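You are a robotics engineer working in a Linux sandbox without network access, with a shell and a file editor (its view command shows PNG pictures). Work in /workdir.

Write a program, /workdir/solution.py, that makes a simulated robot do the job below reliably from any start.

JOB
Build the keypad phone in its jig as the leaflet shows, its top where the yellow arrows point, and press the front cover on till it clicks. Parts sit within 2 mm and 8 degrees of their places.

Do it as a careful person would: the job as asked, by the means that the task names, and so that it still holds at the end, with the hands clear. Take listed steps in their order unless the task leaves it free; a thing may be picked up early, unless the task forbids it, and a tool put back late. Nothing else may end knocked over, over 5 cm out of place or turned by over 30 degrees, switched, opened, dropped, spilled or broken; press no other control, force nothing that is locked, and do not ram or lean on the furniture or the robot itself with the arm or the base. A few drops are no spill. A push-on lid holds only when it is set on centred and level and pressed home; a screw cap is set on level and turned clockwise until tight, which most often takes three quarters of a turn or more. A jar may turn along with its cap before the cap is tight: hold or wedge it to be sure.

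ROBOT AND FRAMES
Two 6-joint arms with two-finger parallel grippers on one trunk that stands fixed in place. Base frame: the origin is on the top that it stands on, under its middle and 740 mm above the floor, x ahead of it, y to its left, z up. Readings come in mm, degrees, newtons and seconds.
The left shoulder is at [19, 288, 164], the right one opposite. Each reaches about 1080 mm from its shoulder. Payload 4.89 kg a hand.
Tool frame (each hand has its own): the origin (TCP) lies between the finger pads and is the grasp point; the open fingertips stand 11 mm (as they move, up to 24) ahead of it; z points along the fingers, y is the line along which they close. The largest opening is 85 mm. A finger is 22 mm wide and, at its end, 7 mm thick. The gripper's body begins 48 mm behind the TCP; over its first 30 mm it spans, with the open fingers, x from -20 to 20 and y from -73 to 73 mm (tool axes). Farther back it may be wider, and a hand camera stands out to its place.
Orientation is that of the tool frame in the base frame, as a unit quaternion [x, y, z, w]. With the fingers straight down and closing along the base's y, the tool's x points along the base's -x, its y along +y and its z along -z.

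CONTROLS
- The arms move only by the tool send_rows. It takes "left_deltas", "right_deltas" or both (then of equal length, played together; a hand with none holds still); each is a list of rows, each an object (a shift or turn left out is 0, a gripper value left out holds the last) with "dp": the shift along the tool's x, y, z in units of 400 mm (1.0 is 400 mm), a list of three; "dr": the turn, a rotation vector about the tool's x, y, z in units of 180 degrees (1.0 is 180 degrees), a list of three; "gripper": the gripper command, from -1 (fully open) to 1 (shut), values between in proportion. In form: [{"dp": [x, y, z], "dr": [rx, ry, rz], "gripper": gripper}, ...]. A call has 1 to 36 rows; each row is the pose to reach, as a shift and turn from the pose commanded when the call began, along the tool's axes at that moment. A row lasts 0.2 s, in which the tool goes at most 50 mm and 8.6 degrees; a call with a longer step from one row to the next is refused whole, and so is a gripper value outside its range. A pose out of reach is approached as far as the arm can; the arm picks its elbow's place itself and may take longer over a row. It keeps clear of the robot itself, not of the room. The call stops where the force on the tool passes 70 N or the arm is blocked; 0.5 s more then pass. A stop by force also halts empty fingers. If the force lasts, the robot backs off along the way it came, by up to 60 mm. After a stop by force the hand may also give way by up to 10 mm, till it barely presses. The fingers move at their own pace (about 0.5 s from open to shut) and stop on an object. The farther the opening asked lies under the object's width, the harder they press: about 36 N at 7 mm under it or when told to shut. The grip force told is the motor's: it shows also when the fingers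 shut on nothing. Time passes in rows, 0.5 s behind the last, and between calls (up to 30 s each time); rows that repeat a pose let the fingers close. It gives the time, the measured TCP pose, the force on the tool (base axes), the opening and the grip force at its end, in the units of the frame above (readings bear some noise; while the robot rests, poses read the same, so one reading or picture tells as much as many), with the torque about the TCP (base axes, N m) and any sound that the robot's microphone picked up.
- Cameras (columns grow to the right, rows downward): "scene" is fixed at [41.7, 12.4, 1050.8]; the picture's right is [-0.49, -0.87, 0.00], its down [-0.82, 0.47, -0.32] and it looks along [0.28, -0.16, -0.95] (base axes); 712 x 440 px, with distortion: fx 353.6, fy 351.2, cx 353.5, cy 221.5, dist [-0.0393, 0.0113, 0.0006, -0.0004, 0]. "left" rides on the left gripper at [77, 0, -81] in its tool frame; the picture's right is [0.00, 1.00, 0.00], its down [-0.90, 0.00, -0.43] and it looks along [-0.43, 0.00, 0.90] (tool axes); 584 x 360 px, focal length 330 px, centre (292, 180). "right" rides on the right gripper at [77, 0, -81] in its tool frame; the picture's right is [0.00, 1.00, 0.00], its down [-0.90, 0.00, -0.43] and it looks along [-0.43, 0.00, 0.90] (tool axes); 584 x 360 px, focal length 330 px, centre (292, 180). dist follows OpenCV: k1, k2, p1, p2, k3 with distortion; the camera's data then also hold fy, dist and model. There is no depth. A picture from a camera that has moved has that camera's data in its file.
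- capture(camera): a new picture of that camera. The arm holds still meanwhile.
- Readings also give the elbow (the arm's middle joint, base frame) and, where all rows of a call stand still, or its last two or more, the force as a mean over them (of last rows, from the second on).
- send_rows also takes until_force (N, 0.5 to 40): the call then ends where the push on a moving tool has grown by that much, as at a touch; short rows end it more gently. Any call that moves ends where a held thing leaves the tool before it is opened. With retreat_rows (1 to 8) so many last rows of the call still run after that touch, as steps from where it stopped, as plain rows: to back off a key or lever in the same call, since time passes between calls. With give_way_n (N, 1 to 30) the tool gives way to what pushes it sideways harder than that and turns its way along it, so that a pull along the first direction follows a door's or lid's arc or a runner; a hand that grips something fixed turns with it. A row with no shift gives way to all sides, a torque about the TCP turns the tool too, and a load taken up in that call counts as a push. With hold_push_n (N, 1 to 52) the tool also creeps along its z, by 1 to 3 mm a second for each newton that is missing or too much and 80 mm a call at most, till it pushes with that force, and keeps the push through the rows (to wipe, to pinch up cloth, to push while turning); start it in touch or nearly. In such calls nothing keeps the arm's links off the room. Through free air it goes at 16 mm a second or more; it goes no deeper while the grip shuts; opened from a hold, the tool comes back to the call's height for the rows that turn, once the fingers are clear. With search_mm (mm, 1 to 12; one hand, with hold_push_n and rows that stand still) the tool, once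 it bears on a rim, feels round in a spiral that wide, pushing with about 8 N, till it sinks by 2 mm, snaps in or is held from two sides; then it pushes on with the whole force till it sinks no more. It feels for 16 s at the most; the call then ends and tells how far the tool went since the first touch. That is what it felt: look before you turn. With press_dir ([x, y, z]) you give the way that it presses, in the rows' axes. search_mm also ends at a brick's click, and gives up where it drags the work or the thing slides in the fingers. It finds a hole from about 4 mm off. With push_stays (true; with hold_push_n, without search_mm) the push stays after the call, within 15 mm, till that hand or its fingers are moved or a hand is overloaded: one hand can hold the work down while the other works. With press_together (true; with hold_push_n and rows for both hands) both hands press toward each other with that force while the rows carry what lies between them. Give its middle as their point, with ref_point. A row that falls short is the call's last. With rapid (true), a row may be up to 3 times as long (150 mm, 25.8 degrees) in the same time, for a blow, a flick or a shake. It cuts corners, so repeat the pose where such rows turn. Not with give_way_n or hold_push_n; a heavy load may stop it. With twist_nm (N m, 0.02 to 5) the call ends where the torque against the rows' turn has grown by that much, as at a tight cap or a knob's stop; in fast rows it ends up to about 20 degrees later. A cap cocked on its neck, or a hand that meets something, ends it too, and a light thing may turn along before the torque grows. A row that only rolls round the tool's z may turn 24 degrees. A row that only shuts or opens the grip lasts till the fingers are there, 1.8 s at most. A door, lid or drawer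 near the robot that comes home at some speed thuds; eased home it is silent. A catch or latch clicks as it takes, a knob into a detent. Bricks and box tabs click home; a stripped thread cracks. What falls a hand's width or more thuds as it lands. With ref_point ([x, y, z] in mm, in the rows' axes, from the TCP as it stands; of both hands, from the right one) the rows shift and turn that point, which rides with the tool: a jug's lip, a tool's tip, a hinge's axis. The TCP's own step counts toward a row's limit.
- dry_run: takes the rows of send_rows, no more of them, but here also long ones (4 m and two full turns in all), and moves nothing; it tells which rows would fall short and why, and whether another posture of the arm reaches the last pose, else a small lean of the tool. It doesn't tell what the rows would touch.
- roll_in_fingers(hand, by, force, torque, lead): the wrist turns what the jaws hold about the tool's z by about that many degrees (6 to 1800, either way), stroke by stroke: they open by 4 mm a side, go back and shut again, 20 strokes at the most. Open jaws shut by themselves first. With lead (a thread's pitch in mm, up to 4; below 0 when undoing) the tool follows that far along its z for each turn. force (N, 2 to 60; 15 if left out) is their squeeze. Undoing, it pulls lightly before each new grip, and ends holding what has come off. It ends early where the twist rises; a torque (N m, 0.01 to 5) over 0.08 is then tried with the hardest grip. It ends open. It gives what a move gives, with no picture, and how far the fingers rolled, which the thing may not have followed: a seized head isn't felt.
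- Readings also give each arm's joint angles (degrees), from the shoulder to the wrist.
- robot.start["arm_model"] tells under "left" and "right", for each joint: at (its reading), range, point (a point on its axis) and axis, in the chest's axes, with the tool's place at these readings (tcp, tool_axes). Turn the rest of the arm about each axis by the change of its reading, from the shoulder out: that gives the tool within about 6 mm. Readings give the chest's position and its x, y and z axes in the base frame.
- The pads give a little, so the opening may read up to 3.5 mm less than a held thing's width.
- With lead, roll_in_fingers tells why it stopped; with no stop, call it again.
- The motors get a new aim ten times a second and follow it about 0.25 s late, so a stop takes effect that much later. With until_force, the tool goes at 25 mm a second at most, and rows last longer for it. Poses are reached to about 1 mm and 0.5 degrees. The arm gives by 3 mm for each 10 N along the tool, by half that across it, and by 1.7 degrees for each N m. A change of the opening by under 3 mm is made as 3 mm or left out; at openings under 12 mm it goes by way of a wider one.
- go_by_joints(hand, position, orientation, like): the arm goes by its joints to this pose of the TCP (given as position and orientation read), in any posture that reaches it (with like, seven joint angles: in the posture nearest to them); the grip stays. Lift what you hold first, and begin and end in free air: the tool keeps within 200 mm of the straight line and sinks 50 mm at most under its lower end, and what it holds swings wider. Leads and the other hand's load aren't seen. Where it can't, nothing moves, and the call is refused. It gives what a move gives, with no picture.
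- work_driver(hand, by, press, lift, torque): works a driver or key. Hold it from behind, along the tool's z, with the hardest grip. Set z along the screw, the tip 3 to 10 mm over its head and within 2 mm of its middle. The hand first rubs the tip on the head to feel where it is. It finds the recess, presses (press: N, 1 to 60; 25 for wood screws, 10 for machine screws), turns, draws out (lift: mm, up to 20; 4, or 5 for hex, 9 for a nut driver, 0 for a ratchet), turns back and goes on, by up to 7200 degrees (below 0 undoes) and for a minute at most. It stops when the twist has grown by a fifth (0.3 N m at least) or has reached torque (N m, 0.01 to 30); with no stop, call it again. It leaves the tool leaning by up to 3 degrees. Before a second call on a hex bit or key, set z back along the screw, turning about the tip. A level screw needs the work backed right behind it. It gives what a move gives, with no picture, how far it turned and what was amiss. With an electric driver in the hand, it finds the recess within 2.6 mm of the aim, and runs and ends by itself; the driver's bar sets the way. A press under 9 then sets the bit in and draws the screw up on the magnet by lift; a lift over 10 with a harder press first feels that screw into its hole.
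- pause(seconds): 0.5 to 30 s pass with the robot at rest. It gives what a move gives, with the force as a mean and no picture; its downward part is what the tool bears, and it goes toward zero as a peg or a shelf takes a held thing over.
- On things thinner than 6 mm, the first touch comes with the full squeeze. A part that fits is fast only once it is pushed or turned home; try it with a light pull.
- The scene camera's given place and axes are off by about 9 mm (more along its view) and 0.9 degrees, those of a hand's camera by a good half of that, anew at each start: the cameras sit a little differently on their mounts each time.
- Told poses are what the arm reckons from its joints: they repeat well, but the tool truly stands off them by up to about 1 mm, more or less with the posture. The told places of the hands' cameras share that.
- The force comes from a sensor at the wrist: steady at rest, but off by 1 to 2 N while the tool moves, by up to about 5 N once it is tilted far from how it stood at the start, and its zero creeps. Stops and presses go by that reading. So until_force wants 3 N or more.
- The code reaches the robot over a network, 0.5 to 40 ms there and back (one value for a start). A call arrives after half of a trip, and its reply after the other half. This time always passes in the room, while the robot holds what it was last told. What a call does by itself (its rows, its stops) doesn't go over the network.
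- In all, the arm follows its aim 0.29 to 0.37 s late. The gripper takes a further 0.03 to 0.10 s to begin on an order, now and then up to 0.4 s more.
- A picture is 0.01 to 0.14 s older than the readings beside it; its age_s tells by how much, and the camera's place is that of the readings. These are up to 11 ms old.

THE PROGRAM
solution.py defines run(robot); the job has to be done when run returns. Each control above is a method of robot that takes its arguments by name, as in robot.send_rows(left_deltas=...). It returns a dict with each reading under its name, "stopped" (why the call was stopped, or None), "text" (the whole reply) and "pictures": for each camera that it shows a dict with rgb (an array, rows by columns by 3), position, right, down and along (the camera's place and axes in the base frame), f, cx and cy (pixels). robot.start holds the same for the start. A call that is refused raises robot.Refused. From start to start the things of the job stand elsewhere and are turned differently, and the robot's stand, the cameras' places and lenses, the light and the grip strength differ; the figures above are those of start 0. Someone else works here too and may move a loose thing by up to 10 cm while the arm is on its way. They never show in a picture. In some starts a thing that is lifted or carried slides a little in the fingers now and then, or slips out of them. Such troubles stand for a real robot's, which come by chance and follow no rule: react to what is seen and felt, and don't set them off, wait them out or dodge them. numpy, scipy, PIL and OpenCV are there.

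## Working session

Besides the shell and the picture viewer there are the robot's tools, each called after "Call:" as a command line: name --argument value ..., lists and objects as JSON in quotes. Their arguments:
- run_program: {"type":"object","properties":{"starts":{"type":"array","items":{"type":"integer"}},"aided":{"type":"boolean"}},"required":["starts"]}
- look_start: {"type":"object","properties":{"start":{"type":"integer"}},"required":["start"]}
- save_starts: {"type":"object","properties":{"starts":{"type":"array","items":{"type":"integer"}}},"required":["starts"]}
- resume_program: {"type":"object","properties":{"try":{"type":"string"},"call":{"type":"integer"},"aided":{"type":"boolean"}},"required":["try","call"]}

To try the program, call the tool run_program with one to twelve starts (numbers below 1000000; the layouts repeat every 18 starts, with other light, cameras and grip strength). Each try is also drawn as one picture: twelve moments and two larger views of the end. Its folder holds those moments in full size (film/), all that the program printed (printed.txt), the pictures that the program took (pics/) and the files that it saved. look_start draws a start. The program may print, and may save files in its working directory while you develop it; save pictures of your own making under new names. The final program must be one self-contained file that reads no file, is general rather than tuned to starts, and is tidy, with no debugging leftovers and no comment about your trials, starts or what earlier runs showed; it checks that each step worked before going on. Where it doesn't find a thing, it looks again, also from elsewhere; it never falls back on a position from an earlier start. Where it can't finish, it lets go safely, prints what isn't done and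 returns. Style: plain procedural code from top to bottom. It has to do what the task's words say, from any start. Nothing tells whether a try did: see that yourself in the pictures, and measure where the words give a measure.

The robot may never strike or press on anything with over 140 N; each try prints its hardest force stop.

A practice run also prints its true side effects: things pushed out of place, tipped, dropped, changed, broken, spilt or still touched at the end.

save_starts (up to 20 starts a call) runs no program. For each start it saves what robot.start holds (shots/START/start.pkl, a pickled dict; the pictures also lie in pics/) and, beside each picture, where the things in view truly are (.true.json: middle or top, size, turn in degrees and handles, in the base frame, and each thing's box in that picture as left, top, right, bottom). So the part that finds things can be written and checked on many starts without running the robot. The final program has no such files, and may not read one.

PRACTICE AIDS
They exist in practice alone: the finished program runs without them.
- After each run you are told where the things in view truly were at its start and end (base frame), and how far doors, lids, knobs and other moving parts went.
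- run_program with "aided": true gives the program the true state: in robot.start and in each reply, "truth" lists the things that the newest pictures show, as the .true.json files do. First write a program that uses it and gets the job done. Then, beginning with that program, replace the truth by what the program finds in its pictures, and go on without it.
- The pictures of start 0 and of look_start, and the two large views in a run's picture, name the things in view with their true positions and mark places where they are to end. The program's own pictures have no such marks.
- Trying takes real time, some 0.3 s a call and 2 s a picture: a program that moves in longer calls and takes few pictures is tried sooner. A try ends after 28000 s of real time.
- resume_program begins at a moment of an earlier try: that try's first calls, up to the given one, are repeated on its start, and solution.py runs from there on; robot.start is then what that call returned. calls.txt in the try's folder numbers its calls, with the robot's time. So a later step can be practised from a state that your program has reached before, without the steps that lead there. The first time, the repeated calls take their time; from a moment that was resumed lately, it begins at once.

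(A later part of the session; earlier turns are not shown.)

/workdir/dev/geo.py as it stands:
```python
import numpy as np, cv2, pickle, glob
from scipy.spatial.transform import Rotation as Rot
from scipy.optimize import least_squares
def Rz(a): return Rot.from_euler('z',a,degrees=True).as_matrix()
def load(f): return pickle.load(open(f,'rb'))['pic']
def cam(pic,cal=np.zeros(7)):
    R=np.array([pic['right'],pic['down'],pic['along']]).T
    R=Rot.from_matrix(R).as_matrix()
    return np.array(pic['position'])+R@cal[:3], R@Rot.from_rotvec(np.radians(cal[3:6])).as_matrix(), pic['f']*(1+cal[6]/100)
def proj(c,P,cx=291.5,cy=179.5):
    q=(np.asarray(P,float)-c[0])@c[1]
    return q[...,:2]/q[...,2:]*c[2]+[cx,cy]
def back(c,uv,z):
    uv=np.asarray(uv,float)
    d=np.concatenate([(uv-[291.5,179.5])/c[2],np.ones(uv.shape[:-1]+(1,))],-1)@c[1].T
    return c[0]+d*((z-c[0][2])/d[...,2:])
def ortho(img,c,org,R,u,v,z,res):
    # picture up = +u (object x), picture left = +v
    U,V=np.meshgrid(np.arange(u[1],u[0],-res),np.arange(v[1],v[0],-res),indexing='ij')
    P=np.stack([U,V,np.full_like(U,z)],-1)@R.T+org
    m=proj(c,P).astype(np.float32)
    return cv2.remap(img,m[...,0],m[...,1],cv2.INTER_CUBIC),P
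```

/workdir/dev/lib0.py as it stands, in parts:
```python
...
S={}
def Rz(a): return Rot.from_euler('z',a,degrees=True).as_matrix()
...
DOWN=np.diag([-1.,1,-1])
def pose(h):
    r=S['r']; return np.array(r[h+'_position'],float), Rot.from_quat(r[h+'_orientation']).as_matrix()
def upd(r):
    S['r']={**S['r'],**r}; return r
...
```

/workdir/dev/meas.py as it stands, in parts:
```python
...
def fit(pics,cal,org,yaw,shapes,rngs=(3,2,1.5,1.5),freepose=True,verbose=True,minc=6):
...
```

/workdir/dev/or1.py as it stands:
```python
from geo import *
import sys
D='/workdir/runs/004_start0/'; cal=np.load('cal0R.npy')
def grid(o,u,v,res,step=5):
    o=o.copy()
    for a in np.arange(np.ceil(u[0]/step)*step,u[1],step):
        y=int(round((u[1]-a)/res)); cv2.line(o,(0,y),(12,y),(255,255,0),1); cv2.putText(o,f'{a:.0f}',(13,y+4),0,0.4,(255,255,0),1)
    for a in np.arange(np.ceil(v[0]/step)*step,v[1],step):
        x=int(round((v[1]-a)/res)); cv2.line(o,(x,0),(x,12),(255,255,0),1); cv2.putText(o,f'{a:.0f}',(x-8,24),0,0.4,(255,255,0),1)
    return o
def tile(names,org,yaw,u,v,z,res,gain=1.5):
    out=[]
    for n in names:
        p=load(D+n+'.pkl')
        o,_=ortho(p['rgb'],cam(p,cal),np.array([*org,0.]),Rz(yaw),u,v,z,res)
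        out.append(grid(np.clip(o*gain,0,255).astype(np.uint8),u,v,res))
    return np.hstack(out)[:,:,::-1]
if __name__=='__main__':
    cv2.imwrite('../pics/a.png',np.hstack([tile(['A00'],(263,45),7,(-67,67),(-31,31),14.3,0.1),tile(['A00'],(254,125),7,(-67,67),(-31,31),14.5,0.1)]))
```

View /workdir/pics/b.png

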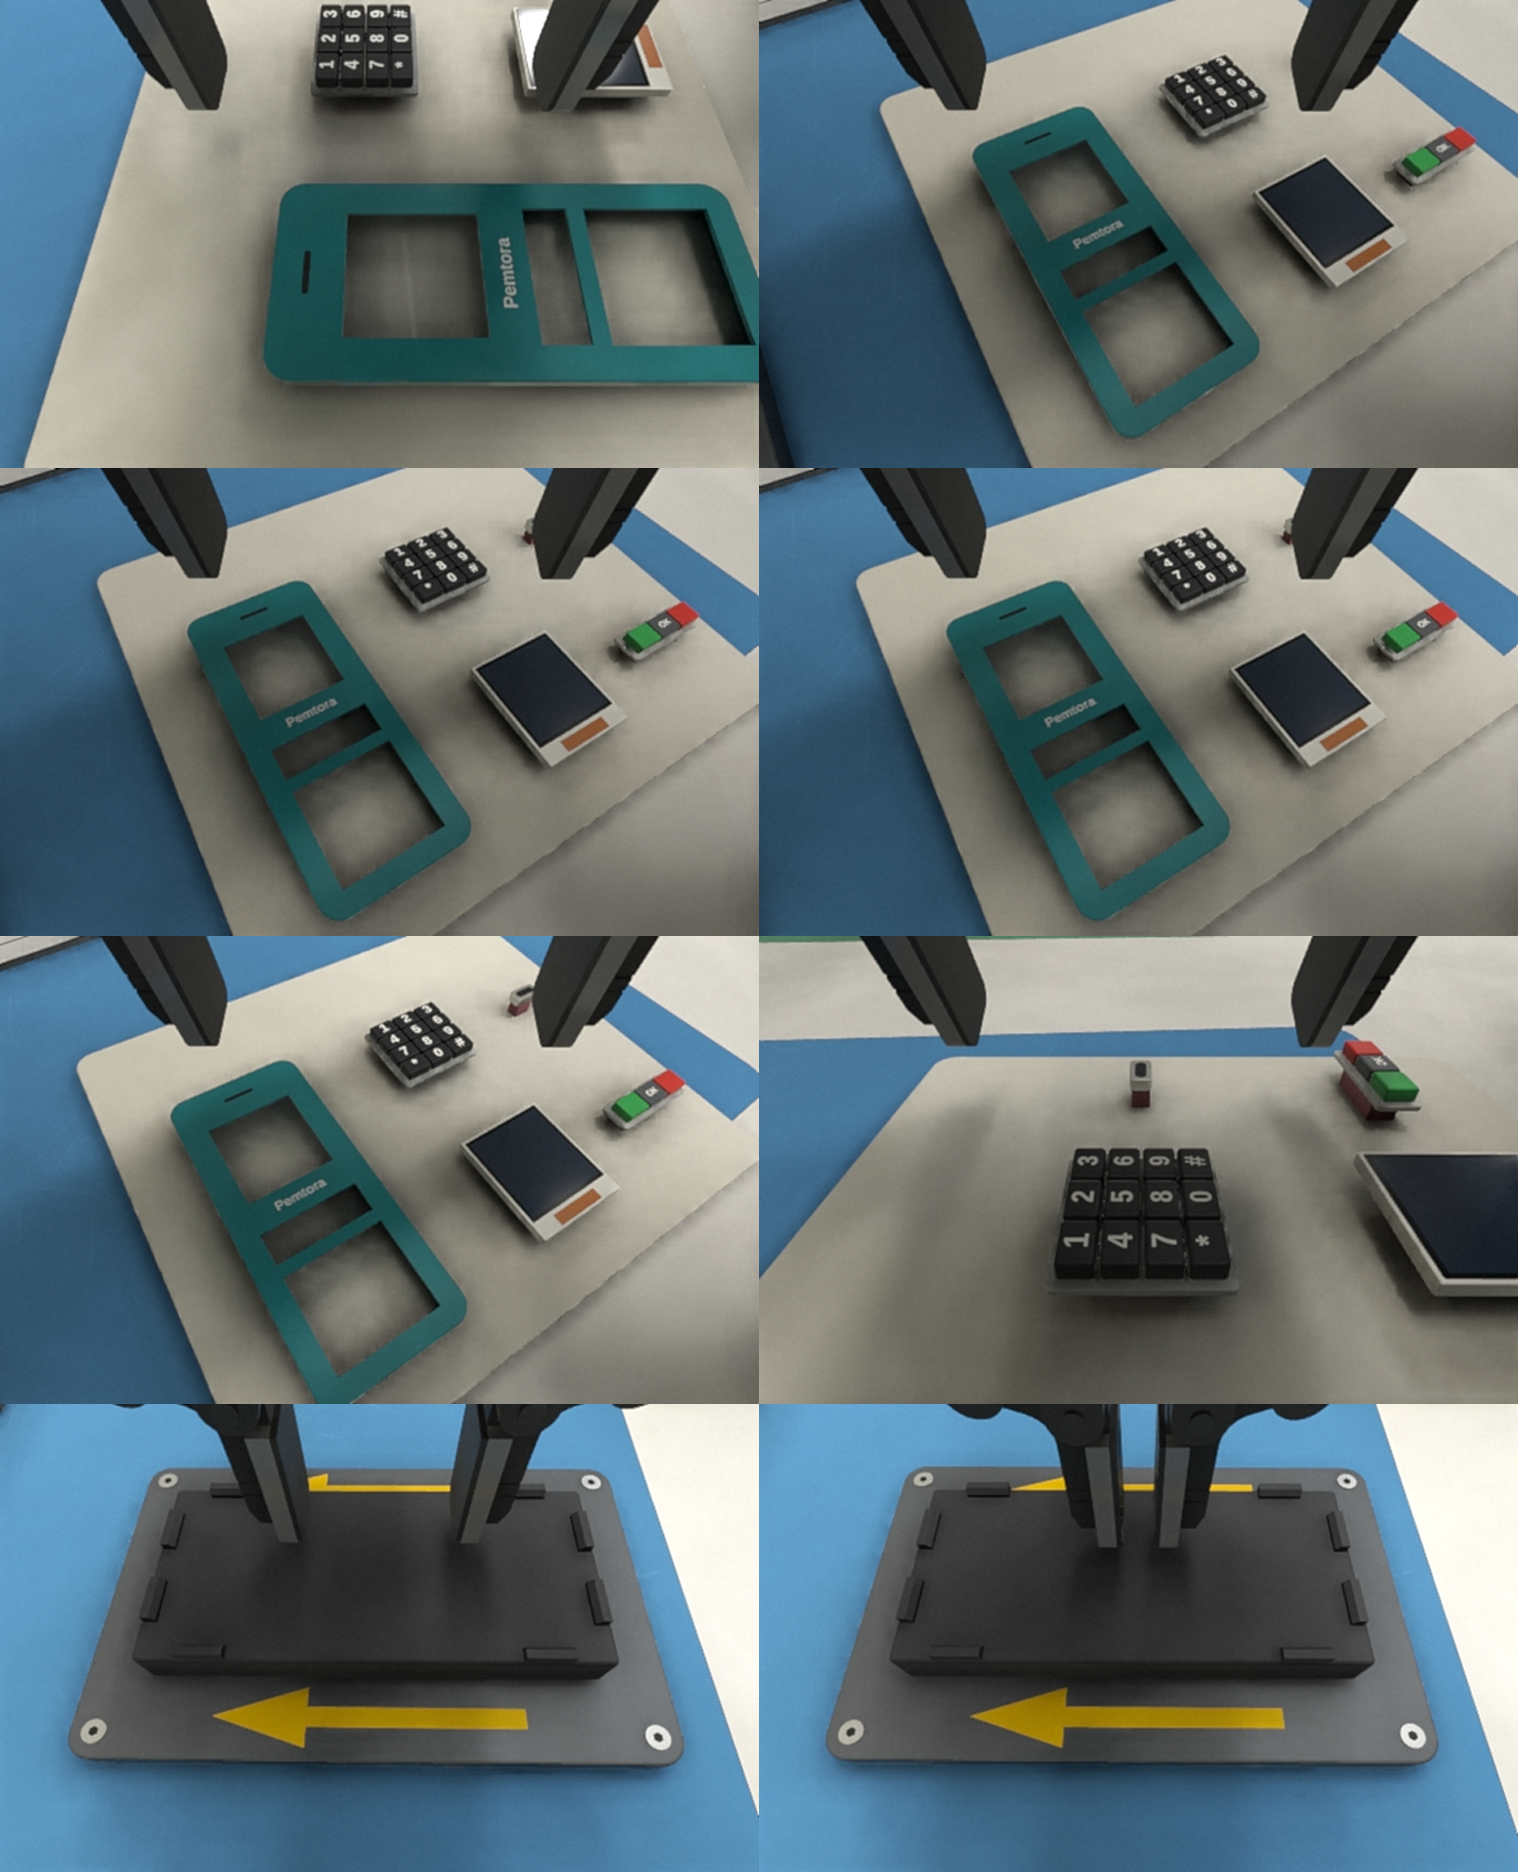

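```bash
cd /workdir; python3 -c "
import pickle
for n in ['P05','P10','P20','P25','P28']:
    t=pickle.load(open(f'runs/005_start0/{n}.pkl','rb'))['r']['text'].split('\n')
    print(n,[l for l in t if l.startswith('left') and ('posit' in l or 'joint' in l or 'reach' in l or 'elbow' in l)])"
cat > dev/e4.py <<'EOF'
def run(robot):
    S['r']=robot.start
    h='left'
    np.set_printoptions(precision=2,suppress=True,linewidth=150)
    C=list(pose(h))
    def go(p,R,n=1,hold=0,**kw):
        d=C[1].T@(p-C[0]); rv=Rot.from_matrix(C[1].T@R).as_rotvec(degrees=True)
        rows=[{'dp':list(d*i/n/400),'dr':list(rv*i/n/180)} for i in list(range(1,n+1))+[n]*hold]
        t0=S['r']['time']
        r=upd(robot.send_rows(left_deltas=rows,**kw)); C[:]=[p,R]
        print('d',round(np.linalg.norm(d),1),round(np.linalg.norm(rv),1),'n',n,hold,'err',pose(h)[0]-p,Rot.from_matrix(pose(h)[1]@R.T).as_rotvec(degrees=True),round(r['time']-t0,1),r['stopped'],r['left_force'])
    p=np.array([320,-110,100.]); R=Rz(-90)@DOWN
    go(np.array([320,0,300.]),DOWN,10)
    go(p,R,12)
    rng=np.random.default_rng(0)
    for d in [0.2,0.5,1,2,3,5,10,20,40]:
        for k in range(6):
            v=rng.normal(size=3); v*=d/np.linalg.norm(v)
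            go(C[0]+v*(1 if (p-C[0])@v>0 else -1),R,1 if k<3 else 4)
    for k in range(4): go(C[0],R)
    for a in [0.2,0.2,0.5,0.5,1,1,3,3]: go(C[0],Rz(a)@C[1])
    for k in range(4): go(C[0]+[0,0,-5],C[1],5,until_force=4)
    for k in range(4): go(C[0]+[0,0,5],C[1],5,4)
    print(robot.dry_run(left_deltas=[{'dp':[0.1,0,0]},{'dp':[0.7,0,0]},{'dp':[1.7,0,0]}]))
EOF
cat dev/lib0.py dev/e4.py > solution.py
```

```text
P05 ['left_position: [303.4, -284.9, 80.0]', 'left_joint angles: [60.8, 38.6, 0.0, 79.6, 123.9, 90.4, 38.8]', 'left_elbow: [183.0, 185.2, 496.1]', 'left hand out of reach, approached as far as the arm can: row 1 (row 1: the arm would meet the other arm; short by 13.0 mm and 6.0 degrees)', "left joints allow a turn about the tool's z of: [20.0, 0.0]"]
P10 ['left_position: [293.1, -297.0, 80.0]', 'left_joint angles: [61.6, 40.1, 0.0, 76.4, 120.6, 89.7, 29.4]', 'left_elbow: [184.0, 176.1, 489.0]', 'left hand out of reach, approached as far as the arm can: row 1 (row 1: the arm would meet the other arm; short by 17.0 mm and 7.0 degrees)', "left joints allow a turn about the tool's z of: [0.0, 0.0]"]
P20 ['left_position: [290.5, -302.0, 80.3]', 'left_joint angles: [61.9, 40.5, 0.0, 75.6, 120.2, 89.5, 26.9]', 'left_elbow: [184.0, 173.2, 487.0]', 'left hand out of reach, approached as far as the arm can: row 1 (row 1: the arm would meet the other arm; short by 36.0 mm and 8.0 degrees)', "left joints allow a turn about the tool's z of: [0.0, 0.0]"]
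P25 ['left_position: [291.3, -307.9, 80.2]', 'left_joint angles: [62.2, 41.1, 0.0, 74.8, 120.5, 89.7, 24.8]', 'left_elbow: [183.9, 169.9, 484.2]', 'left hand out of reach, approached as far as the arm can: row 1 (row 1: the arm would meet the other arm; short by 20.0 mm and 7.0 degrees)', "left joints allow a turn about the tool's z of: [0.0, 0.0]"]
P28 ['left_position: [316.3, -404.6, 41.8]', 'left_joint angles: [63.8, 60.8, 0.0, 42.0, 102.8, 90.0, -30.0]', 'left_elbow: [218.0, 84.1, 371.0]', "left joints allow a turn about the tool's z of: [140.0, -50.0]"]
```

Call:
run_program --starts '[0]' --aided true

```text
start 0: the program ran to its end; ended at 90 s after 77 calls; force stops 0; side effects: none; picture: runs/006_start0/film.png
truly, at the start (base frame, mm): rear shell middle [263.0, 45.0, 19.0], turned -83.0 degrees; flat battery middle [213.0, 211.0, 16.0], turned -83.0 degrees; round loudspeaker middle [275.0, 243.0, 16.0], turned -83.0 degrees; main board middle [254.0, 125.0, 14.0], turned -83.0 degrees; display middle [245.0, -350.0, 15.0], turned -94.0 degrees; call key strip middle [241.0, -411.0, 16.0], turned -94.0 degrees; number keypad middle [320.0, -355.0, 16.0], turned -94.0 degrees; front cover middle [285.0, -272.0, 10.0], turned -94.0 degrees; leaflet middle [590.0, -148.0, 133.0], turned -89.0 degrees; parts board middle [277.0, 138.0, 7.0], turned -83.0 degrees
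truly, at the end (base frame, mm): rear shell middle [263.0, 45.0, 19.0], turned -83.0 degrees; flat battery middle [213.0, 211.0, 16.0], turned -83.0 degrees; round loudspeaker middle [275.0, 243.0, 16.0], turned -83.0 degrees; main board middle [254.0, 125.0, 14.0], turned -83.0 degrees; display middle [245.0, -350.0, 15.0], turned -94.0 degrees; call key strip middle [241.0, -411.0, 16.0], turned -94.0 degrees; number keypad middle [320.0, -355.0, 16.0], turned -94.0 degrees; front cover middle [285.0, -272.0, 10.0], turned -94.0 degrees; leaflet middle [590.0, -148.0, 133.0], turned -89.0 degrees; parts board middle [277.0, 138.0, 7.0], turned -83.0 degrees; parts board middle [301.0, -335.0, 7.0], turned -94.0 degrees
rr [-0.03 -0.17 -0.14] [-0.01  0.16  0.01] 1.6 None [0.4, 0.2, -0.6]
d 5.0 0.0 n 5 0 err [ 0.07 -0.27 -0.14] [-0.01  0.16  0.01] 1.6 None [0.2, 0.7, 0.6]
d 5.0 0.0 n 5 0 err [-0.03 -0.27 -0.74] [-0.01  0.16  0.01] 1.6 None [-0.1, 0.7, 0.6]
d 5.0 0.0 n 5 4 err [-0.03 -0.47 -0.94] [-0.01  0.16  0.01] 2.4 None [0.2, 0.2, -0.1]
d 5.0 0.0 n 5 4 err [-0.53 -0.47 -1.04] [-0.01  0.16  0.01] 2.4 None [-0.3, 0.4, -0.4]
d 5.0 0.0 n 5 4 err [-0.63 -0.17 -0.74] [-0.01  0.16  0.01] 2.4 None [-0.1, 0.8, -0.2]
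d 5.0 0.0 n 5 4 err [-0.63 -0.17 -0.74] [-0.01  0.16  0.01] 2.4 None [0.4, 0.2, -0.4]
{'stopped': None, 'text': "left hand would fall short: row 3 (row 3: the arm would meet the robot's body; short by 145.0 mm and 0.0 degrees; another posture of the arm reaches the last pose)", 'left hand would fall short': "row 3 (row 3: the arm would meet the robot's body; short by 145.0 mm and 0.0 degrees; another posture of the arm reaches the last pose)", 'truth': [{'name': 'rear shell', 'centre': [263.0, 45.0, 19.0], 'size': [54.0, 126.0, 11.0], 'yaw': -83.0, 'tilt': 0, 'foot_top_z': [13.0, 24.0]}, {'name': 'flat battery', 'centre': [213.0, 211.0, 16.0], 'size': [34.0, 50.0, 5.0], 'yaw': -83.0, 'tilt': 0, 'foot_top_z': [13.0, 18.0]}, {'name': 'round loudspeaker', 'centre': [275.0, 243.0, 16.0], 'size': [18.0, 18.0, 5.0], 'yaw': -83.0, 'tilt': 0, 'foot_top_z': [13.0, 18.0]}, {'name': 'main board', 'centre': [254.0, 125.0, 14.0], 'size': [49.0, 120.0, 3.0], 'yaw': -83.0, 'tilt': 0, 'foot_top_z': [13.0, 16.0]}, {'name': 'display', 'centre': [245.0, -350.0, 15.0], 'size': [38.0, 46.0, 4.0], 'yaw': -94.0, 'tilt': 0, 'foot_top_z': [13.0, 17.0]}, {'name': 'call key strip', 'centre': [241.0, -411.0, 16.0], 'size': [38.0, 13.0, 6.0], 'yaw': -94.0, 'tilt': 0, 'foot_top_z': [13.0, 19.0]}, {'name': 'number keypad', 'centre': [320.0, -355.0, 16.0], 'size': [38.0, 35.0, 6.0], 'yaw': -94.0, 'tilt': 0, 'foot_top_z': [13.0, 19.0]}, {'name': 'front cover', 'centre': [285.0, -272.0, 10.0], 'size': [54.0, 126.0, 10.0], 'yaw': -94.0, 'tilt': 0, 'foot_top_z': [5.0, 16.0]}, {'name': 'leaflet', 'centre': [590.0, -148.0, 133.0], 'size': [420.0, 193.0, 265.0], 'yaw': -89.0, 'tilt': 0, 'foot_top_z': [0.0, 265.0]}, {'name': 'parts board', 'centre': [277.0, 138.0, 7.0], 'size': [260.0, 200.0, 13.0], 'yaw': -83.0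, 'tilt': 0, 'foot_top_z': [0.0, 13.0]}, {'name': 'parts board', 'centre': [301.0, -335.0, 7.0], 'size': [230.0, 200.0, 13.0], 'yaw': -94.0, 'tilt': 0, 'foot_top_z': [0.0, 13.0]}], 'pictures': {}}
```

```bash
cd /workdir; cut -c1-1500 runs/006_start0/printed.txt
```

```text
d 259.8 0.2 n 10 0 err [ 0.   0.3 -0.3] [0. 0. 0.] 2.6 None [0.5, 0.3, 0.0]
d 228.3 90.0 n 12 0 err [-0.1 -0.2 -0.1] [ 0.08  0.08 -0.4 ] 3.0 None [-0.2, 0.7, 0.3]
d 0.2 0.0 n 1 0 err [-0.16 -0.04  0.19] [-0.    0.16 -0.16] 0.8 None [-0.3, 0.9, 0.1]
d 0.2 0.0 n 1 0 err [-0.19  0.12  0.08] [-0.    0.16 -0.16] 0.8 None [0.1, 0.8, 0.2]
d 0.2 0.0 n 1 0 err [-0.34  0.02  0.06] [-0.    0.16 -0.16] 0.8 None [-0.1, 0.7, 0.3]
d 0.2 0.0 n 4 0 err [-0.16  0.1   0.06] [-0.    0.16 -0.16] 1.4 None [-0.1, 0.8, 0.3]
d 0.2 0.0 n 4 0 err [-0.34  0.09  0.06] [-0.    0.16 -0.16] 1.4 None [0.0, 0.7, 0.3]
d 0.2 0.0 n 4 0 err [-0.19  0.2   0.03] [-0.    0.16 -0.16] 1.4 None [-0.2, 0.7, 0.3]
d 0.5 0.0 n 1 0 err [-0.37 -0.26  0.08] [-0.    0.16 -0.16] 0.8 None [0.0, 0.8, 0.0]
d 0.5 0.0 n 1 0 err [-0.81 -0.05  0.07] [-0.    0.16 -0.16] 0.8 None [0.0, 0.7, 0.3]
d 0.5 0.0 n 1 0 err [-0.42 -0.01 -0.34] [-0.    0.16 -0.16] 0.7 None [-0.2, 0.8, 0.3]
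d 0.5 0.0 n 4 0 err [ 0.02  0.21 -0.45] [-0.    0.16 -0.16] 1.4 None [-0.3, 0.7, 0.4]
d 0.5 0.0 n 4 0 err [-0.47  0.11 -0.53] [-0.    0.16 -0.16] 1.4 None [-0.2, 0.8, 0.1]
d 0.5 0.0 n 4 0 err [-0.07  0.27 -0.27] [-0.    0.16 -0.16] 1.4 None [-0.1, 0.8, 0.3]
d 1.0 0.0 n 1 0 err [ 0.19 -0.46 -0.6 ] [-0.    0.16 -0.16] 0.8 None [-0.1, 1.1, 0.0]
d 1.0 0.0 n 1 0 err [-0.2  -0.37  0.11] [-0.    0.16 -0.16] 0.8 None [0.7, 0.6, -0.2]
d 1.0 0.0 n 1 0 err [-0.16  0.24 -0.06] [-0.    0.16 -0.16] 0.8 None [0.6, 0.9, -0.1]
d 1.0 0.0 n 4 0 err [0.47 0.64 0.05] [-0.    0.16 -0.16] 1.4 None [0.1, 0.8, -0.3]
d 1.0 0.0 n 4 0 err [0.77 0.23 0.  ] [-0.    0.16 -0.16] 1.4 None [0.2, 0.4, 0.4]
d 1.0 0.0 n 4 0 err [ 0.25 -0.17 -0.27] [-0.    0.16 -0.16] 1.4 None [0.3, 0.8, 0.0]
d 2.0 0.0 n 1 0 err [-0.07  0.59 -0.67] [-0.    0.16 -0.16] 0.8 None [0.0, 0.9, 0.2]
d 2.0 0.0 n 1 0 err [-0.06 -0.26 -0.83] [-0.    0.16 -0.16] 0.8 None [0.1, 1.0, -0.1]
d 2.0 0.0 n 1 0 err [ 0.25  0.63 -0.16] [-0.    0.16 -0.16] 0.7 None [-0.1, 1.1, -0.2]
d 2.0 0.0 n 4 0 err [ 0.32 -0.46  0.04] [-0.    0.16 -0.16] 1.4 None [-0.1, 0.5, 0.1]
d 2.0 0.0 n 4 0 err [ 0.39  0.57 -0.57] [-0.    0.16 -0.16] 1.4 None [0.6, 0.5, 0.5]
d 2.0 0.0 n 4 0 err [ 0.18 -0.39 -0.88] [-0.    0.16 -0.16] 1.4 None [-0.1, 0.8, 0.5]
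d 3.0 0.0 n 1 0 err [-0.44  0.16 -0.36] [-0.    0.16 -0.16] 0.8 None [0.7, 0.7, 0.2]
d 3.0 0.0 n 1 0 err [-0.07 -0.11 -0.06] [ 0.    0.   -0.16] 0.8 None [0.5, 0.7, -0.3]
d 3.0 0.0 n 1 0 err [ 0.16  0.51 -0.54] [-0.    0.16 -0.16] 0.8 None [0.5, 0.4, -0.1]
d 3.0 0.0 n 4 0 err [ 0.3   0.67 -0.26] [-0.    0.16 -0.16] 1.4 None [0.1, 0.5, -0.1]
d 3.0 0.0 n 4 0 err [0.31 0.3  0.08] [-0.    0.16 -0.16] 1.4 None [-0.1, 0.6, 0.3]
d 3.0 0.0 n 4 0 err [0.59 0.1  0.03] [-0.    0.16 -0.16] 1.4 None [0.2, 0.7, -0.4]
d 5.0 0.0 n 1 0 err [-0.34  0.35 -0.46] [-0.    0.16 -0.16] 0.8 None [-0.2, 0.1, 0.4]
d 5.0 0.0 n 1 0 err [ 0.7   0.18 -0.26] [ 0.    0.   -0.16] 0.8 None [-0.2, 0.7, -0.7]
d 5.0 0.0 n 1 0 err [-0.44 -0.03 -0.4 ] [ 0.08  0.08 -0.16] 0.8 None [0.5, 1.1, 0.5]
d 5.0 0.0 n 4 0 err [ 0.04  0.28 -0.03] [-0.    0.16 -0.16] 1.3 None [0.1, 0.8, -0.3]
d 5.0 0.0 n 4 0 err [-0.27  0.33 -0.17] [-0.    0.16 -0.16] 1.4 None [0.5, 0.9, 0.7]
d 5.0 0.0 n 4 0 err [-0.6  -0.21 -0.41] [-0.    0.16 -0.16] 1.4 None [-0.2, 0.3, 0.4]
d 10.0 0.0 n 1 0 err [-0.04  0.25 -1.15] [ 0.    0.   -0.16] 0.8 None [0.6, 0.6, -0.1]
d 10.0 0.0 n 1 0 err [ 0.04 -0.22 -0.7 ] [-0.    0.16 -0.16] 0.8 None [0.0, 0.9, -0.3]
d 10.0 0.0 n 1 0 err [-0.2   0.26 -0.3 ] [-0.    0.16 -0.16] 0.8 None [0.3, 0.6, 0.5]
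d 10.0 0.0 n 4 0 err [ 0.29  0.02 -0.23] [-0.    0.16 -0.16] 1.4 None [-0.6, 0.1, 0.1]
d 10.0 0.0 n 4 0 err [ 0.1  -0.38 -0.58] [ 0.    0.   -0.16] 1.4 None [0.1, 1.4, 0.0]
d 10.0 0.0 n 4 0 err [ 0.13  0.29 -0.61] [-0.    0.16 -0.16] 1.4 None [0.2, 1.0, -0.2]
d 20.0 0.0 n 1 0 err [-0.06  0.36 -0.79] [ 0.    0.   -0.16] 0.8 None [0.3, 0.6, 0.4]
d 20.0 0.0 n 1 0 err [ 0.32  0.36 -0.48] [-0.    0.16 -0.16] 0.8 None [-0.4, 1.0, 0.1]
d 20.0 0.0 n 1 0 err [-0.25 -0.14 -0.79] [ 0.08  0.08 -0.16] 0.8 None [0.0, 0.7, -0.7]
d 20.0 0.0 n 4 0 err [ 0.09 -0.25 -0.89] [-0.    0.16 -0.16] 1.4 None [0.3, 0.0, 0.3]
d 20.0 0.0 n 4 0 err [-0.12 -0.2  -0.96] [ 0.08  0.08 -0.16] 1.3 None [0.0, 1.0, -0.3]
d 20.0 0.0 n 4 0 err [-0.17  0.3  -0.52] [ 0.16  0.   -0.16] 1.4 None [0.3, 0.6, 0.3]
d 40.0 0.0 n 1 0 err [ 0.54 -0.02 -0.1 ] [-0.16 -0.   -0.16] 0.9 None [0.6, 0.5, -0.4]
d 40.0 0.0 n 1 0 err [ 0.12 -0.32 -0.11] [-0.08  0.08 -0.16] 0.7 None [0.0, 0.7, 0.4]
d 40.0 0.0 n 1 0 err [ 0.    0.28 -0.62] [-0.    0.16 -0.16] 0.8 None [0.8, 0.6, -1.3]
d 40.0 0.0 n 4 0 err [ 0.    0.18 -0.9 ] [ 0.    0.   -0.16] 1.4 None [-0.1, 0.2, 0.3]
d 40.0 0.0 n 4 0 err [-0.    0.22 -1.12] [ 0.    0.   -0.16] 1.4 None [0.5, 0.2, -0.1]
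d 40.0 0.0 n 4 0 err [-0.23  0.03 -0.44] [-0.    0.16 -0.16] 1.4 None [0.1, 0.9, -0.6]
d 0.0 0.0 n 1 0 err [ 0.17  0.03 -0.94] [-0.    0.16 -0.16] 0.8 None [0.2, 1.1, -0.5]
d 0.0 0.0 n 1 0 err [ 0.17  0.03 -0.94] [-0.    0.16 -0.16] 0.8 None [0.1, 1.0, -0.3]
d 0.0 0.0 n 1 0 err [ 0.17  0.03 -0.94] [-0.    0.16 -0.16] 0.8 None [0.0, 1.1, -0.6]
d 0.0 0.0 n 1 0 err [ 0.17  0.03 -0.94] [-0.    0.16 -0.16] 0.8 None [0.2, 1.0, -0.4]
d 0.0 0.2 n 1 0 err [ 0.17 -0.07 -0.94] [-0.    0.16  0.12] 0.8 None [0.3, 0.6, -0.1]
d 0.0 0.2 n 1 0 err [ 0.17 -0.07 -0.94] [-0.    0.16 -0.08] 0.8 None [0.3, 0.6, -0.3]
d 0.0 0.5 n 1 0 err [ 0.07 -0.07 -0.94] [-0.    0.16 -0.09] 0.8 None [-0.2, 0.3, 0.0]
d 0.0 0.5 n 1 0 err [-0.23 -0.07 -0.74] [-0.    0.16 -0.1 ] 0.8 None [-0.1, 0.0, 0.2]
d 0.0 1.0 n 1 0 err [-0.23 -0.07 -0.74] [-0.    0.16 -0.13] 0.7 None [0.1, 0.5, 0.1]
d 0.0 1.0 n 1 0 err [-0.23 -0.07 -0.84] [-0.    0.16 -0.08] 0.8 None [-0.1, 0.8, -0.6]
d 0.0 3.0 n 1 0 err [ 0.07  0.03 -0.04] [-0.01  0.16 -0.08] 0.8 None [-0.2, 1.0, 0.5]
d 0.0 3.0 n 1 0 err [ 0.07 -0.07 -0.24] [-0.01  0.16  0.09] 0.8 None [0.3, 0.6, -0.1]
d 5.0 0.0 n 5 0 err [-0.13 -0.27 -0.84] [-0.01  0.16  0.01] 1.6 None [0.4, 0.6, 0.8]
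d 5.0 0.0 n 5 0 err [-0.03 -0.17 -0.14] [-0.01  0.16  0.01] 1.6 None [0.4, 0.2, -0.6]
d 5.0 0.0 n 5 0 err [ 0.07 -0.27 -0.14] [-0.01  0.16  0.01] 1.6 None [0.2, 0.7, 0.6]
d 5.0 0.0 n 5 0 err [-0.03 -0.27 -0.74] [-0.01  0.16  0.01] 1.6 None [-0.1, 0.7, 0.6]
d 5.0 0.0 n 5 4 err [-0.03 -0.47 -0.94] [-0.01  0.16  0.01] 2.4 None [0.2, 0.2, -0.1]
d 5.0 0.0 n 5 4 err [-0.53 -0.47 -1.04] [-0.01  0.16  0.01] 2.4 None [-0.3, 0.4, -0.4]
d 5.0 0.0 n 5 4 err [-0.63 -0.17 -0.74] [-0.01  0.16  0.01] 2.4 None [-0.1, 0.8, -0.2]
d 5.0 0.0 n 5 4 err [-0.63 -0.17 -0.74] [-0.01  0.16  0.01] 2.4 None [0.4, 0.2, -0.4]
{'stopped': None, 'text': "left hand would fall short: row 3 (row 3: the arm would meet the robot's body; short by 145.0 mm and 0.0 degrees; another posture of the arm reaches the last pose)", 'left hand would fall short': "row 3 (row 3: the arm would meet the robot's body; short by 145.0 mm and 0.0 degrees; another posture of the arm reaches the last pose)", 'truth': [{'name': 'rear shell', 'centre': [263.0, 45.0, 19.0], 'size': [54.0, 126.0, 11.0], 'yaw': -83.0, 'tilt': 0, 'foot_top_z': [13.0, 24.0]}, {'name': 'flat battery', 'centre': [213.0, 211.0, 16.0], 'size': [34.0, 50.0, 5.0], 'yaw': -83.0, 'tilt': 0, 'foot_top_z': [13.0, 18.0]}, {'name': 'round loudspeaker', 'centre': [275.0, 243.0, 16.0], 'size': [18.0, 18.0, 5.0], 'yaw': -83.0, 'tilt': 0, 'foot_top_z': [13.0, 18.0]}, {'name': 'main board', 'centre': [254.0, 125.0, 14.0], 'size': [49.0, 120.0, 3.0], 'yaw': -83.0, 'tilt': 0, 'foot_top_z': [13.0, 16.0]}, {'name': 'display', 'centre': [245.0, -350.0, 15.0], 'size': [38.0, 46.0, 4.0], 'yaw': -94.0, 'tilt': 0, 'foot_top_z': [13.0, 17.0]}, {'name': 'call key strip', 'centre': [241.0, -411.0, 16.0], 'size': [38.0, 13.0, 6.0], 'yaw': -94.0, 'tilt': 0, 'foot_top_z': [13.0, 19.0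]}, {'name': 'number keypad', 'centre': [320.0, -355.0, 16.0], 'size': [38.0, 35.0, 6.0], 'yaw': -94.0, 'tilt': 0, 'foot_top_z': [13.0, 19.0]}, {'name': 'front cover', 'centre': [285.0, -272.0, 10.0], 'size': [54.0, 126.0, 10.0], 'yaw': -94.0, 'tilt': 0, 'foot_top_z': [5.0, 16.0]}, {'name': 'leaflet',
```

```bash
cd /workdir/dev; sed -e 's/004_start0/005_start0/; s/\[AMS\]/A/; s/cal0R/cal0L/' ba.py > baL.py; python3 baL.py | tail -28; cat > t.py <<'EOF'
import or1
from or1 import *
a=tile(['J12'],(310,-110),0,(-100,100),(-60,60),8.5,0.16,2.2)
b=tile(['J12'],(310,-110),0,(-100,100),(-60,60),21.8,0.16,3)
cv2.imwrite('../pics/a.png',np.hstack([a,b]))
EOF
python3 t.py
```

```text
A08 15 [ 0.33 -0.11] [0.07 0.05]
[-1.97454947 -9.45905073 -3.11270957  0.29843526  0.69011442 -0.22447188
 -4.58108334]
A00 15 [ 0.43 -0.29] [0.05 0.06]
A01 15 [ 0.02 -0.06] [0.06 0.05]
A02 15 [-0.63  0.14] [0.08 0.06]
A03 11 [ 0.14 -0.16] [0.17 0.1 ]
A04 15 [-0.18  0.19] [0.11 0.08]
A05 15 [-0.25  0.12] [0.06 0.1 ]
A06 15 [-0.04 -0.13] [0.1  0.07]
A07 15 [0.13 0.33] [0.06 0.05]
A08 15 [ 0.32 -0.15] [0.06 0.05]
[-2.175 -9.412 -3.892  0.283  0.812 -1.086 -4.704]
[[-1.230e+01  1.291e+01  1.356e+01]
 [-1.208e+01  3.700e-01  1.365e+01]
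 [-1.189e+01 -1.216e+01  1.378e+01]
 [-2.941e+01  1.262e+01  1.354e+01]
 [-2.920e+01  1.100e-01  1.362e+01]
 [-2.900e+01 -1.242e+01  1.371e+01]
 [-3.793e+01  1.250e+01  1.356e+01]
 [-3.774e+01 -2.000e-02  1.366e+01]
 [-3.751e+01 -1.255e+01  1.372e+01]
 [-4.646e+01  1.235e+01  1.363e+01]
 [-4.626e+01 -1.300e-01  1.371e+01]
 [-4.603e+01 -1.266e+01  1.370e+01]
 [-5.500e+01  1.220e+01  1.378e+01]
 [-5.477e+01 -2.800e-01  1.376e+01]
 [-5.455e+01 -1.277e+01  1.373e+01]]
```

View /workdir/pics/a.png

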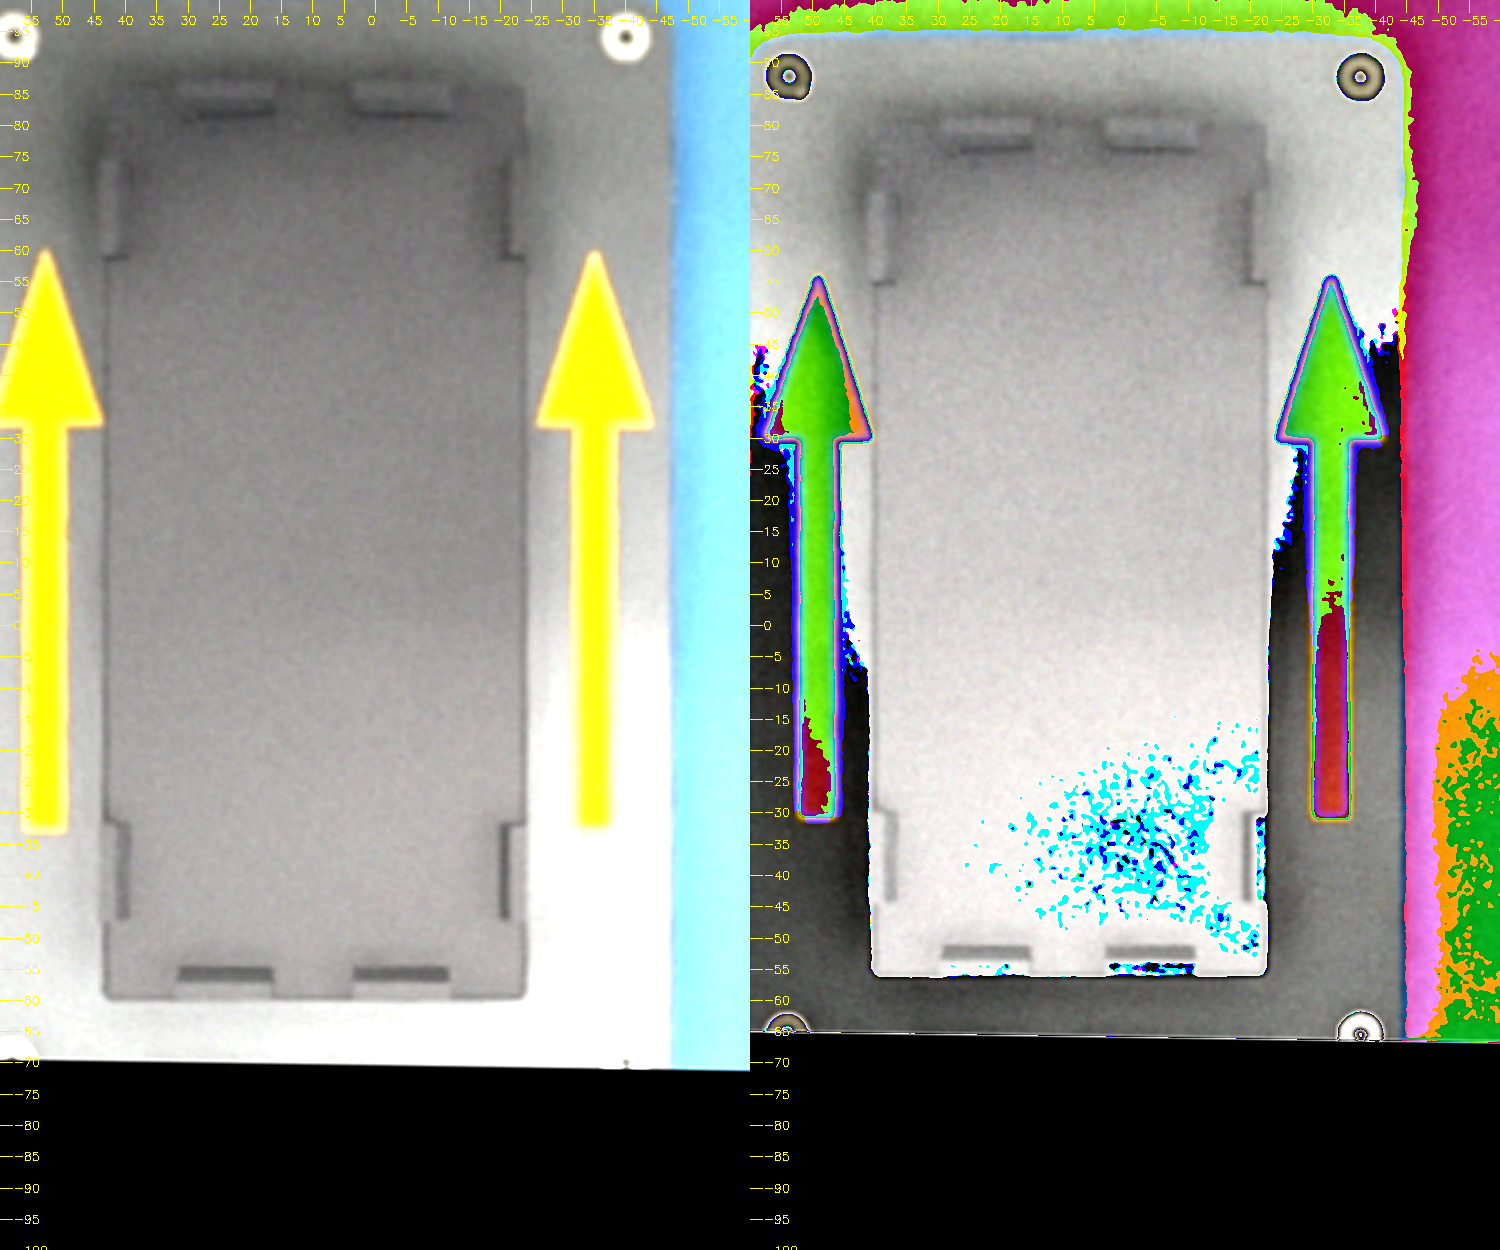

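```bash
cd /workdir/dev; cat > t.py <<'EOF'
from meas import *
import meas
D='/workdir/runs/004_start0/'; cal=np.load('cal0R.npy')
pics=[load(f) for f in sorted(glob.glob(D+'J*.pkl'))]
sh=[(f'screw{i}{j}','disc',(82*i,49*j,8,8,8.5)) for i in(1,-1) for j in (1,-1)]+[(f'hole{i}{j}','disc',(82*i,49*j,2.4,2.4,8.5)) for i in(1,-1) for j in (1,-1)]
fit(pics,cal,(322,-100.7,0),0,sh)
pics=[load(f) for f in sorted(glob.glob(D+'[AM]*.pkl'))]
sh=[(f'd{u}{v}','disc',(u,v,5.2,5.2,1.5)) for u in(-10.8,-26.8,-50.8) for v in (11.7,-11.7)]+[('out','round',(0,0,120,49,1.3))]
fit(pics,cal,np.array([254,125,13])+Rz(7)@[0,-1.48,0],7,sh)
pics=[load(f) for f in sorted(glob.glob(D+'[AS]*.pkl'))]
fit(pics[:12],cal,np.array([263,45,13])+Rz(7)@[0,-.9,0],7,[('out','round',(0,0,126,54,3.5))])
pics=[load(D+f'P{i:02d}.pkl') for i in range(12)]+[load(D+f'M{i:02d}.pkl') for i in range(3,12)]
fit(pics[:3],cal,(213,210,13),7,[('label','rect',(-2,0,46,34,5.3)),('p1','rect',(23,-5.6,3,2.5,5.3)),('p2','rect',(23,-10,3,2.5,5.3))],freepose=False)
fit(pics[3:6],cal,(275,242,13),7,[('ring','disc',(0,0,10.2,10.2,5.3)),('in','disc',(0,0,4.8,4.8,5.3))],freepose=False)
fit(pics[3:5],cal,(280,197.3,13),7,[('ring','disc',(0,0,8,8,5.3)),('in','disc',(0,0,5.3,5.3,5.3))],freepose=False)
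EOF
python3 t.py
cat > t2.py <<'EOF'
from meas import *
# left calibration with known disc pattern + jig screws
exec(open('baL.py').read().split('def solve')[0])
M=np.array([[u,v,0] for u in(-10.8,-26.8,-34.8,-42.8,-50.8) for v in(11.7,0,-11.7)])
def res(x):
    X=M@Rz(x[10]).T+x[7:10]
    return np.concatenate([proj(cam(pics[n],x[:7]),X[k])-uv for n,k,uv in obs]+[[x[6]*3]])
s=least_squares(res,np.r_[np.zeros(7),254,125,14,7]); print(s.x.round(2),s.fun.std()); np.save('cal0L.npy',s.x[:7])
EOF
python3 t2.py
cat > t.py <<'EOF'
import or1
from or1 import *
or1.D='/workdir/runs/005_start0/'; or1.cal=np.load('cal0L.npy')
a=tile(['P02'],(285,-272),-4,(-5,67),(-30,30),15.6,0.1,1.5)
a2=tile(['P07'],(285,-272),-4,(-67,5),(-30,30),15.6,0.1,1.5)
b=tile(['P28'],(320,-355),-4,(-22,22),(-24,24),19,0.1,1.6)
c=tile(['P12'],(245,-350),-4,(-28,28),(-24,24),17,0.1,1.3)
d=tile(['P28'],(241,-411),-4,(-11,11),(-24,24),19,0.1,1.5)
e=tile(['P28'],(316,-416),-4,(-11,11),(-24,24),17,0.1,1.5)
f=tile(['P29'],(320,-355),-4,(-22,22),(-24,24),19,0.1,1.6)
or1.D='/workdir/runs/004_start0/'; or1.cal=np.load('cal0R.npy')
g=tile(['P00'],(213,210),7,(-28,28),(-24,24),18.3,0.1,1.1)
or1.D='/workdir/runs/005_start0/'; or1.cal=np.load('cal0L.npy')
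d2=tile(['P12'],(241,-411),-4,(-11,11),(-24,24),19,0.1,1.5)
e2=tile(['P29'],(316,-416),-4,(-11,11),(-24,24),17,0.1,1.5)
cv2.imwrite('../pics/a.png',np.hstack([np.vstack([a,a2]),np.vstack([b,c,d,e]),np.vstack([f,g,d2,e2])]))
EOF
python3 t.py
```

```text
screw11 [82.22 48.39  7.32  8.    8.78]
screw1-1 [ 82.18 -49.5    7.32   8.     8.6 ]
screw-11 [-81.26  48.4    7.22   8.     9.39]
screw-1-1 [-81.25 -49.17   7.26   8.     9.58]
hole11 [82.27 48.4   2.05  2.4   8.8 ]
hole1-1 [ 82.16 -49.44   2.06   2.4    8.72]
hole-11 [-81.23  48.42   2.21   2.4    9.43]
hole-1-1 [-81.27 -49.22   2.1    2.4    9.56]
med res 0.092 shift sd [0.27 0.11]
d-10.811.7 [-10.79  11.66   5.     5.2    1.64]
d-10.8-11.7 [-10.83 -11.72   4.98   5.2    1.63]
d-26.811.7 [-26.77  11.69   5.01   5.2    1.67]
d-26.8-11.7 [-26.79 -11.7    4.99   5.2    1.65]
d-50.811.7 [-50.68  11.74   5.01   5.2    1.7 ]
d-50.8-11.7 [-50.72 -11.63   4.98   5.2    1.69]
out [-3.6000e-01 -7.0000e-02  1.1977e+02  4.9040e+01  1.2400e+00]
med res 0.08 shift sd [0.16 0.09]
out [  0.23   0.   126.    54.16   2.98]
med res 0.126 shift sd [0.1  0.05]
label [-1.79 -0.88 45.66 33.81  5.4 ]
p1 [22.95 -5.56  4.13  2.48  5.67]
p2 [22.95 -9.92  4.07  1.77  5.59]
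med res 0.203 shift sd [0. 0.]
ring [-0.16 -0.17 10.26 10.2   5.75]
in [-0.14 -0.15  4.74  4.8   5.84]
med res 0.08 shift sd [0. 0.]
ring [ 0.23 -0.14  7.82  8.    5.76]
in [ 0.24 -0.08  5.25  5.3   5.88]
med res 0.077 shift sd [0. 0.]
[-2.1000e+00 -9.0000e+00 -8.9000e-01  6.7000e-01  7.5000e-01 -4.0000e-01
  2.0000e-02  2.5206e+02  1.2528e+02  1.3680e+01  7.2200e+00] 0.28927095638241834
```

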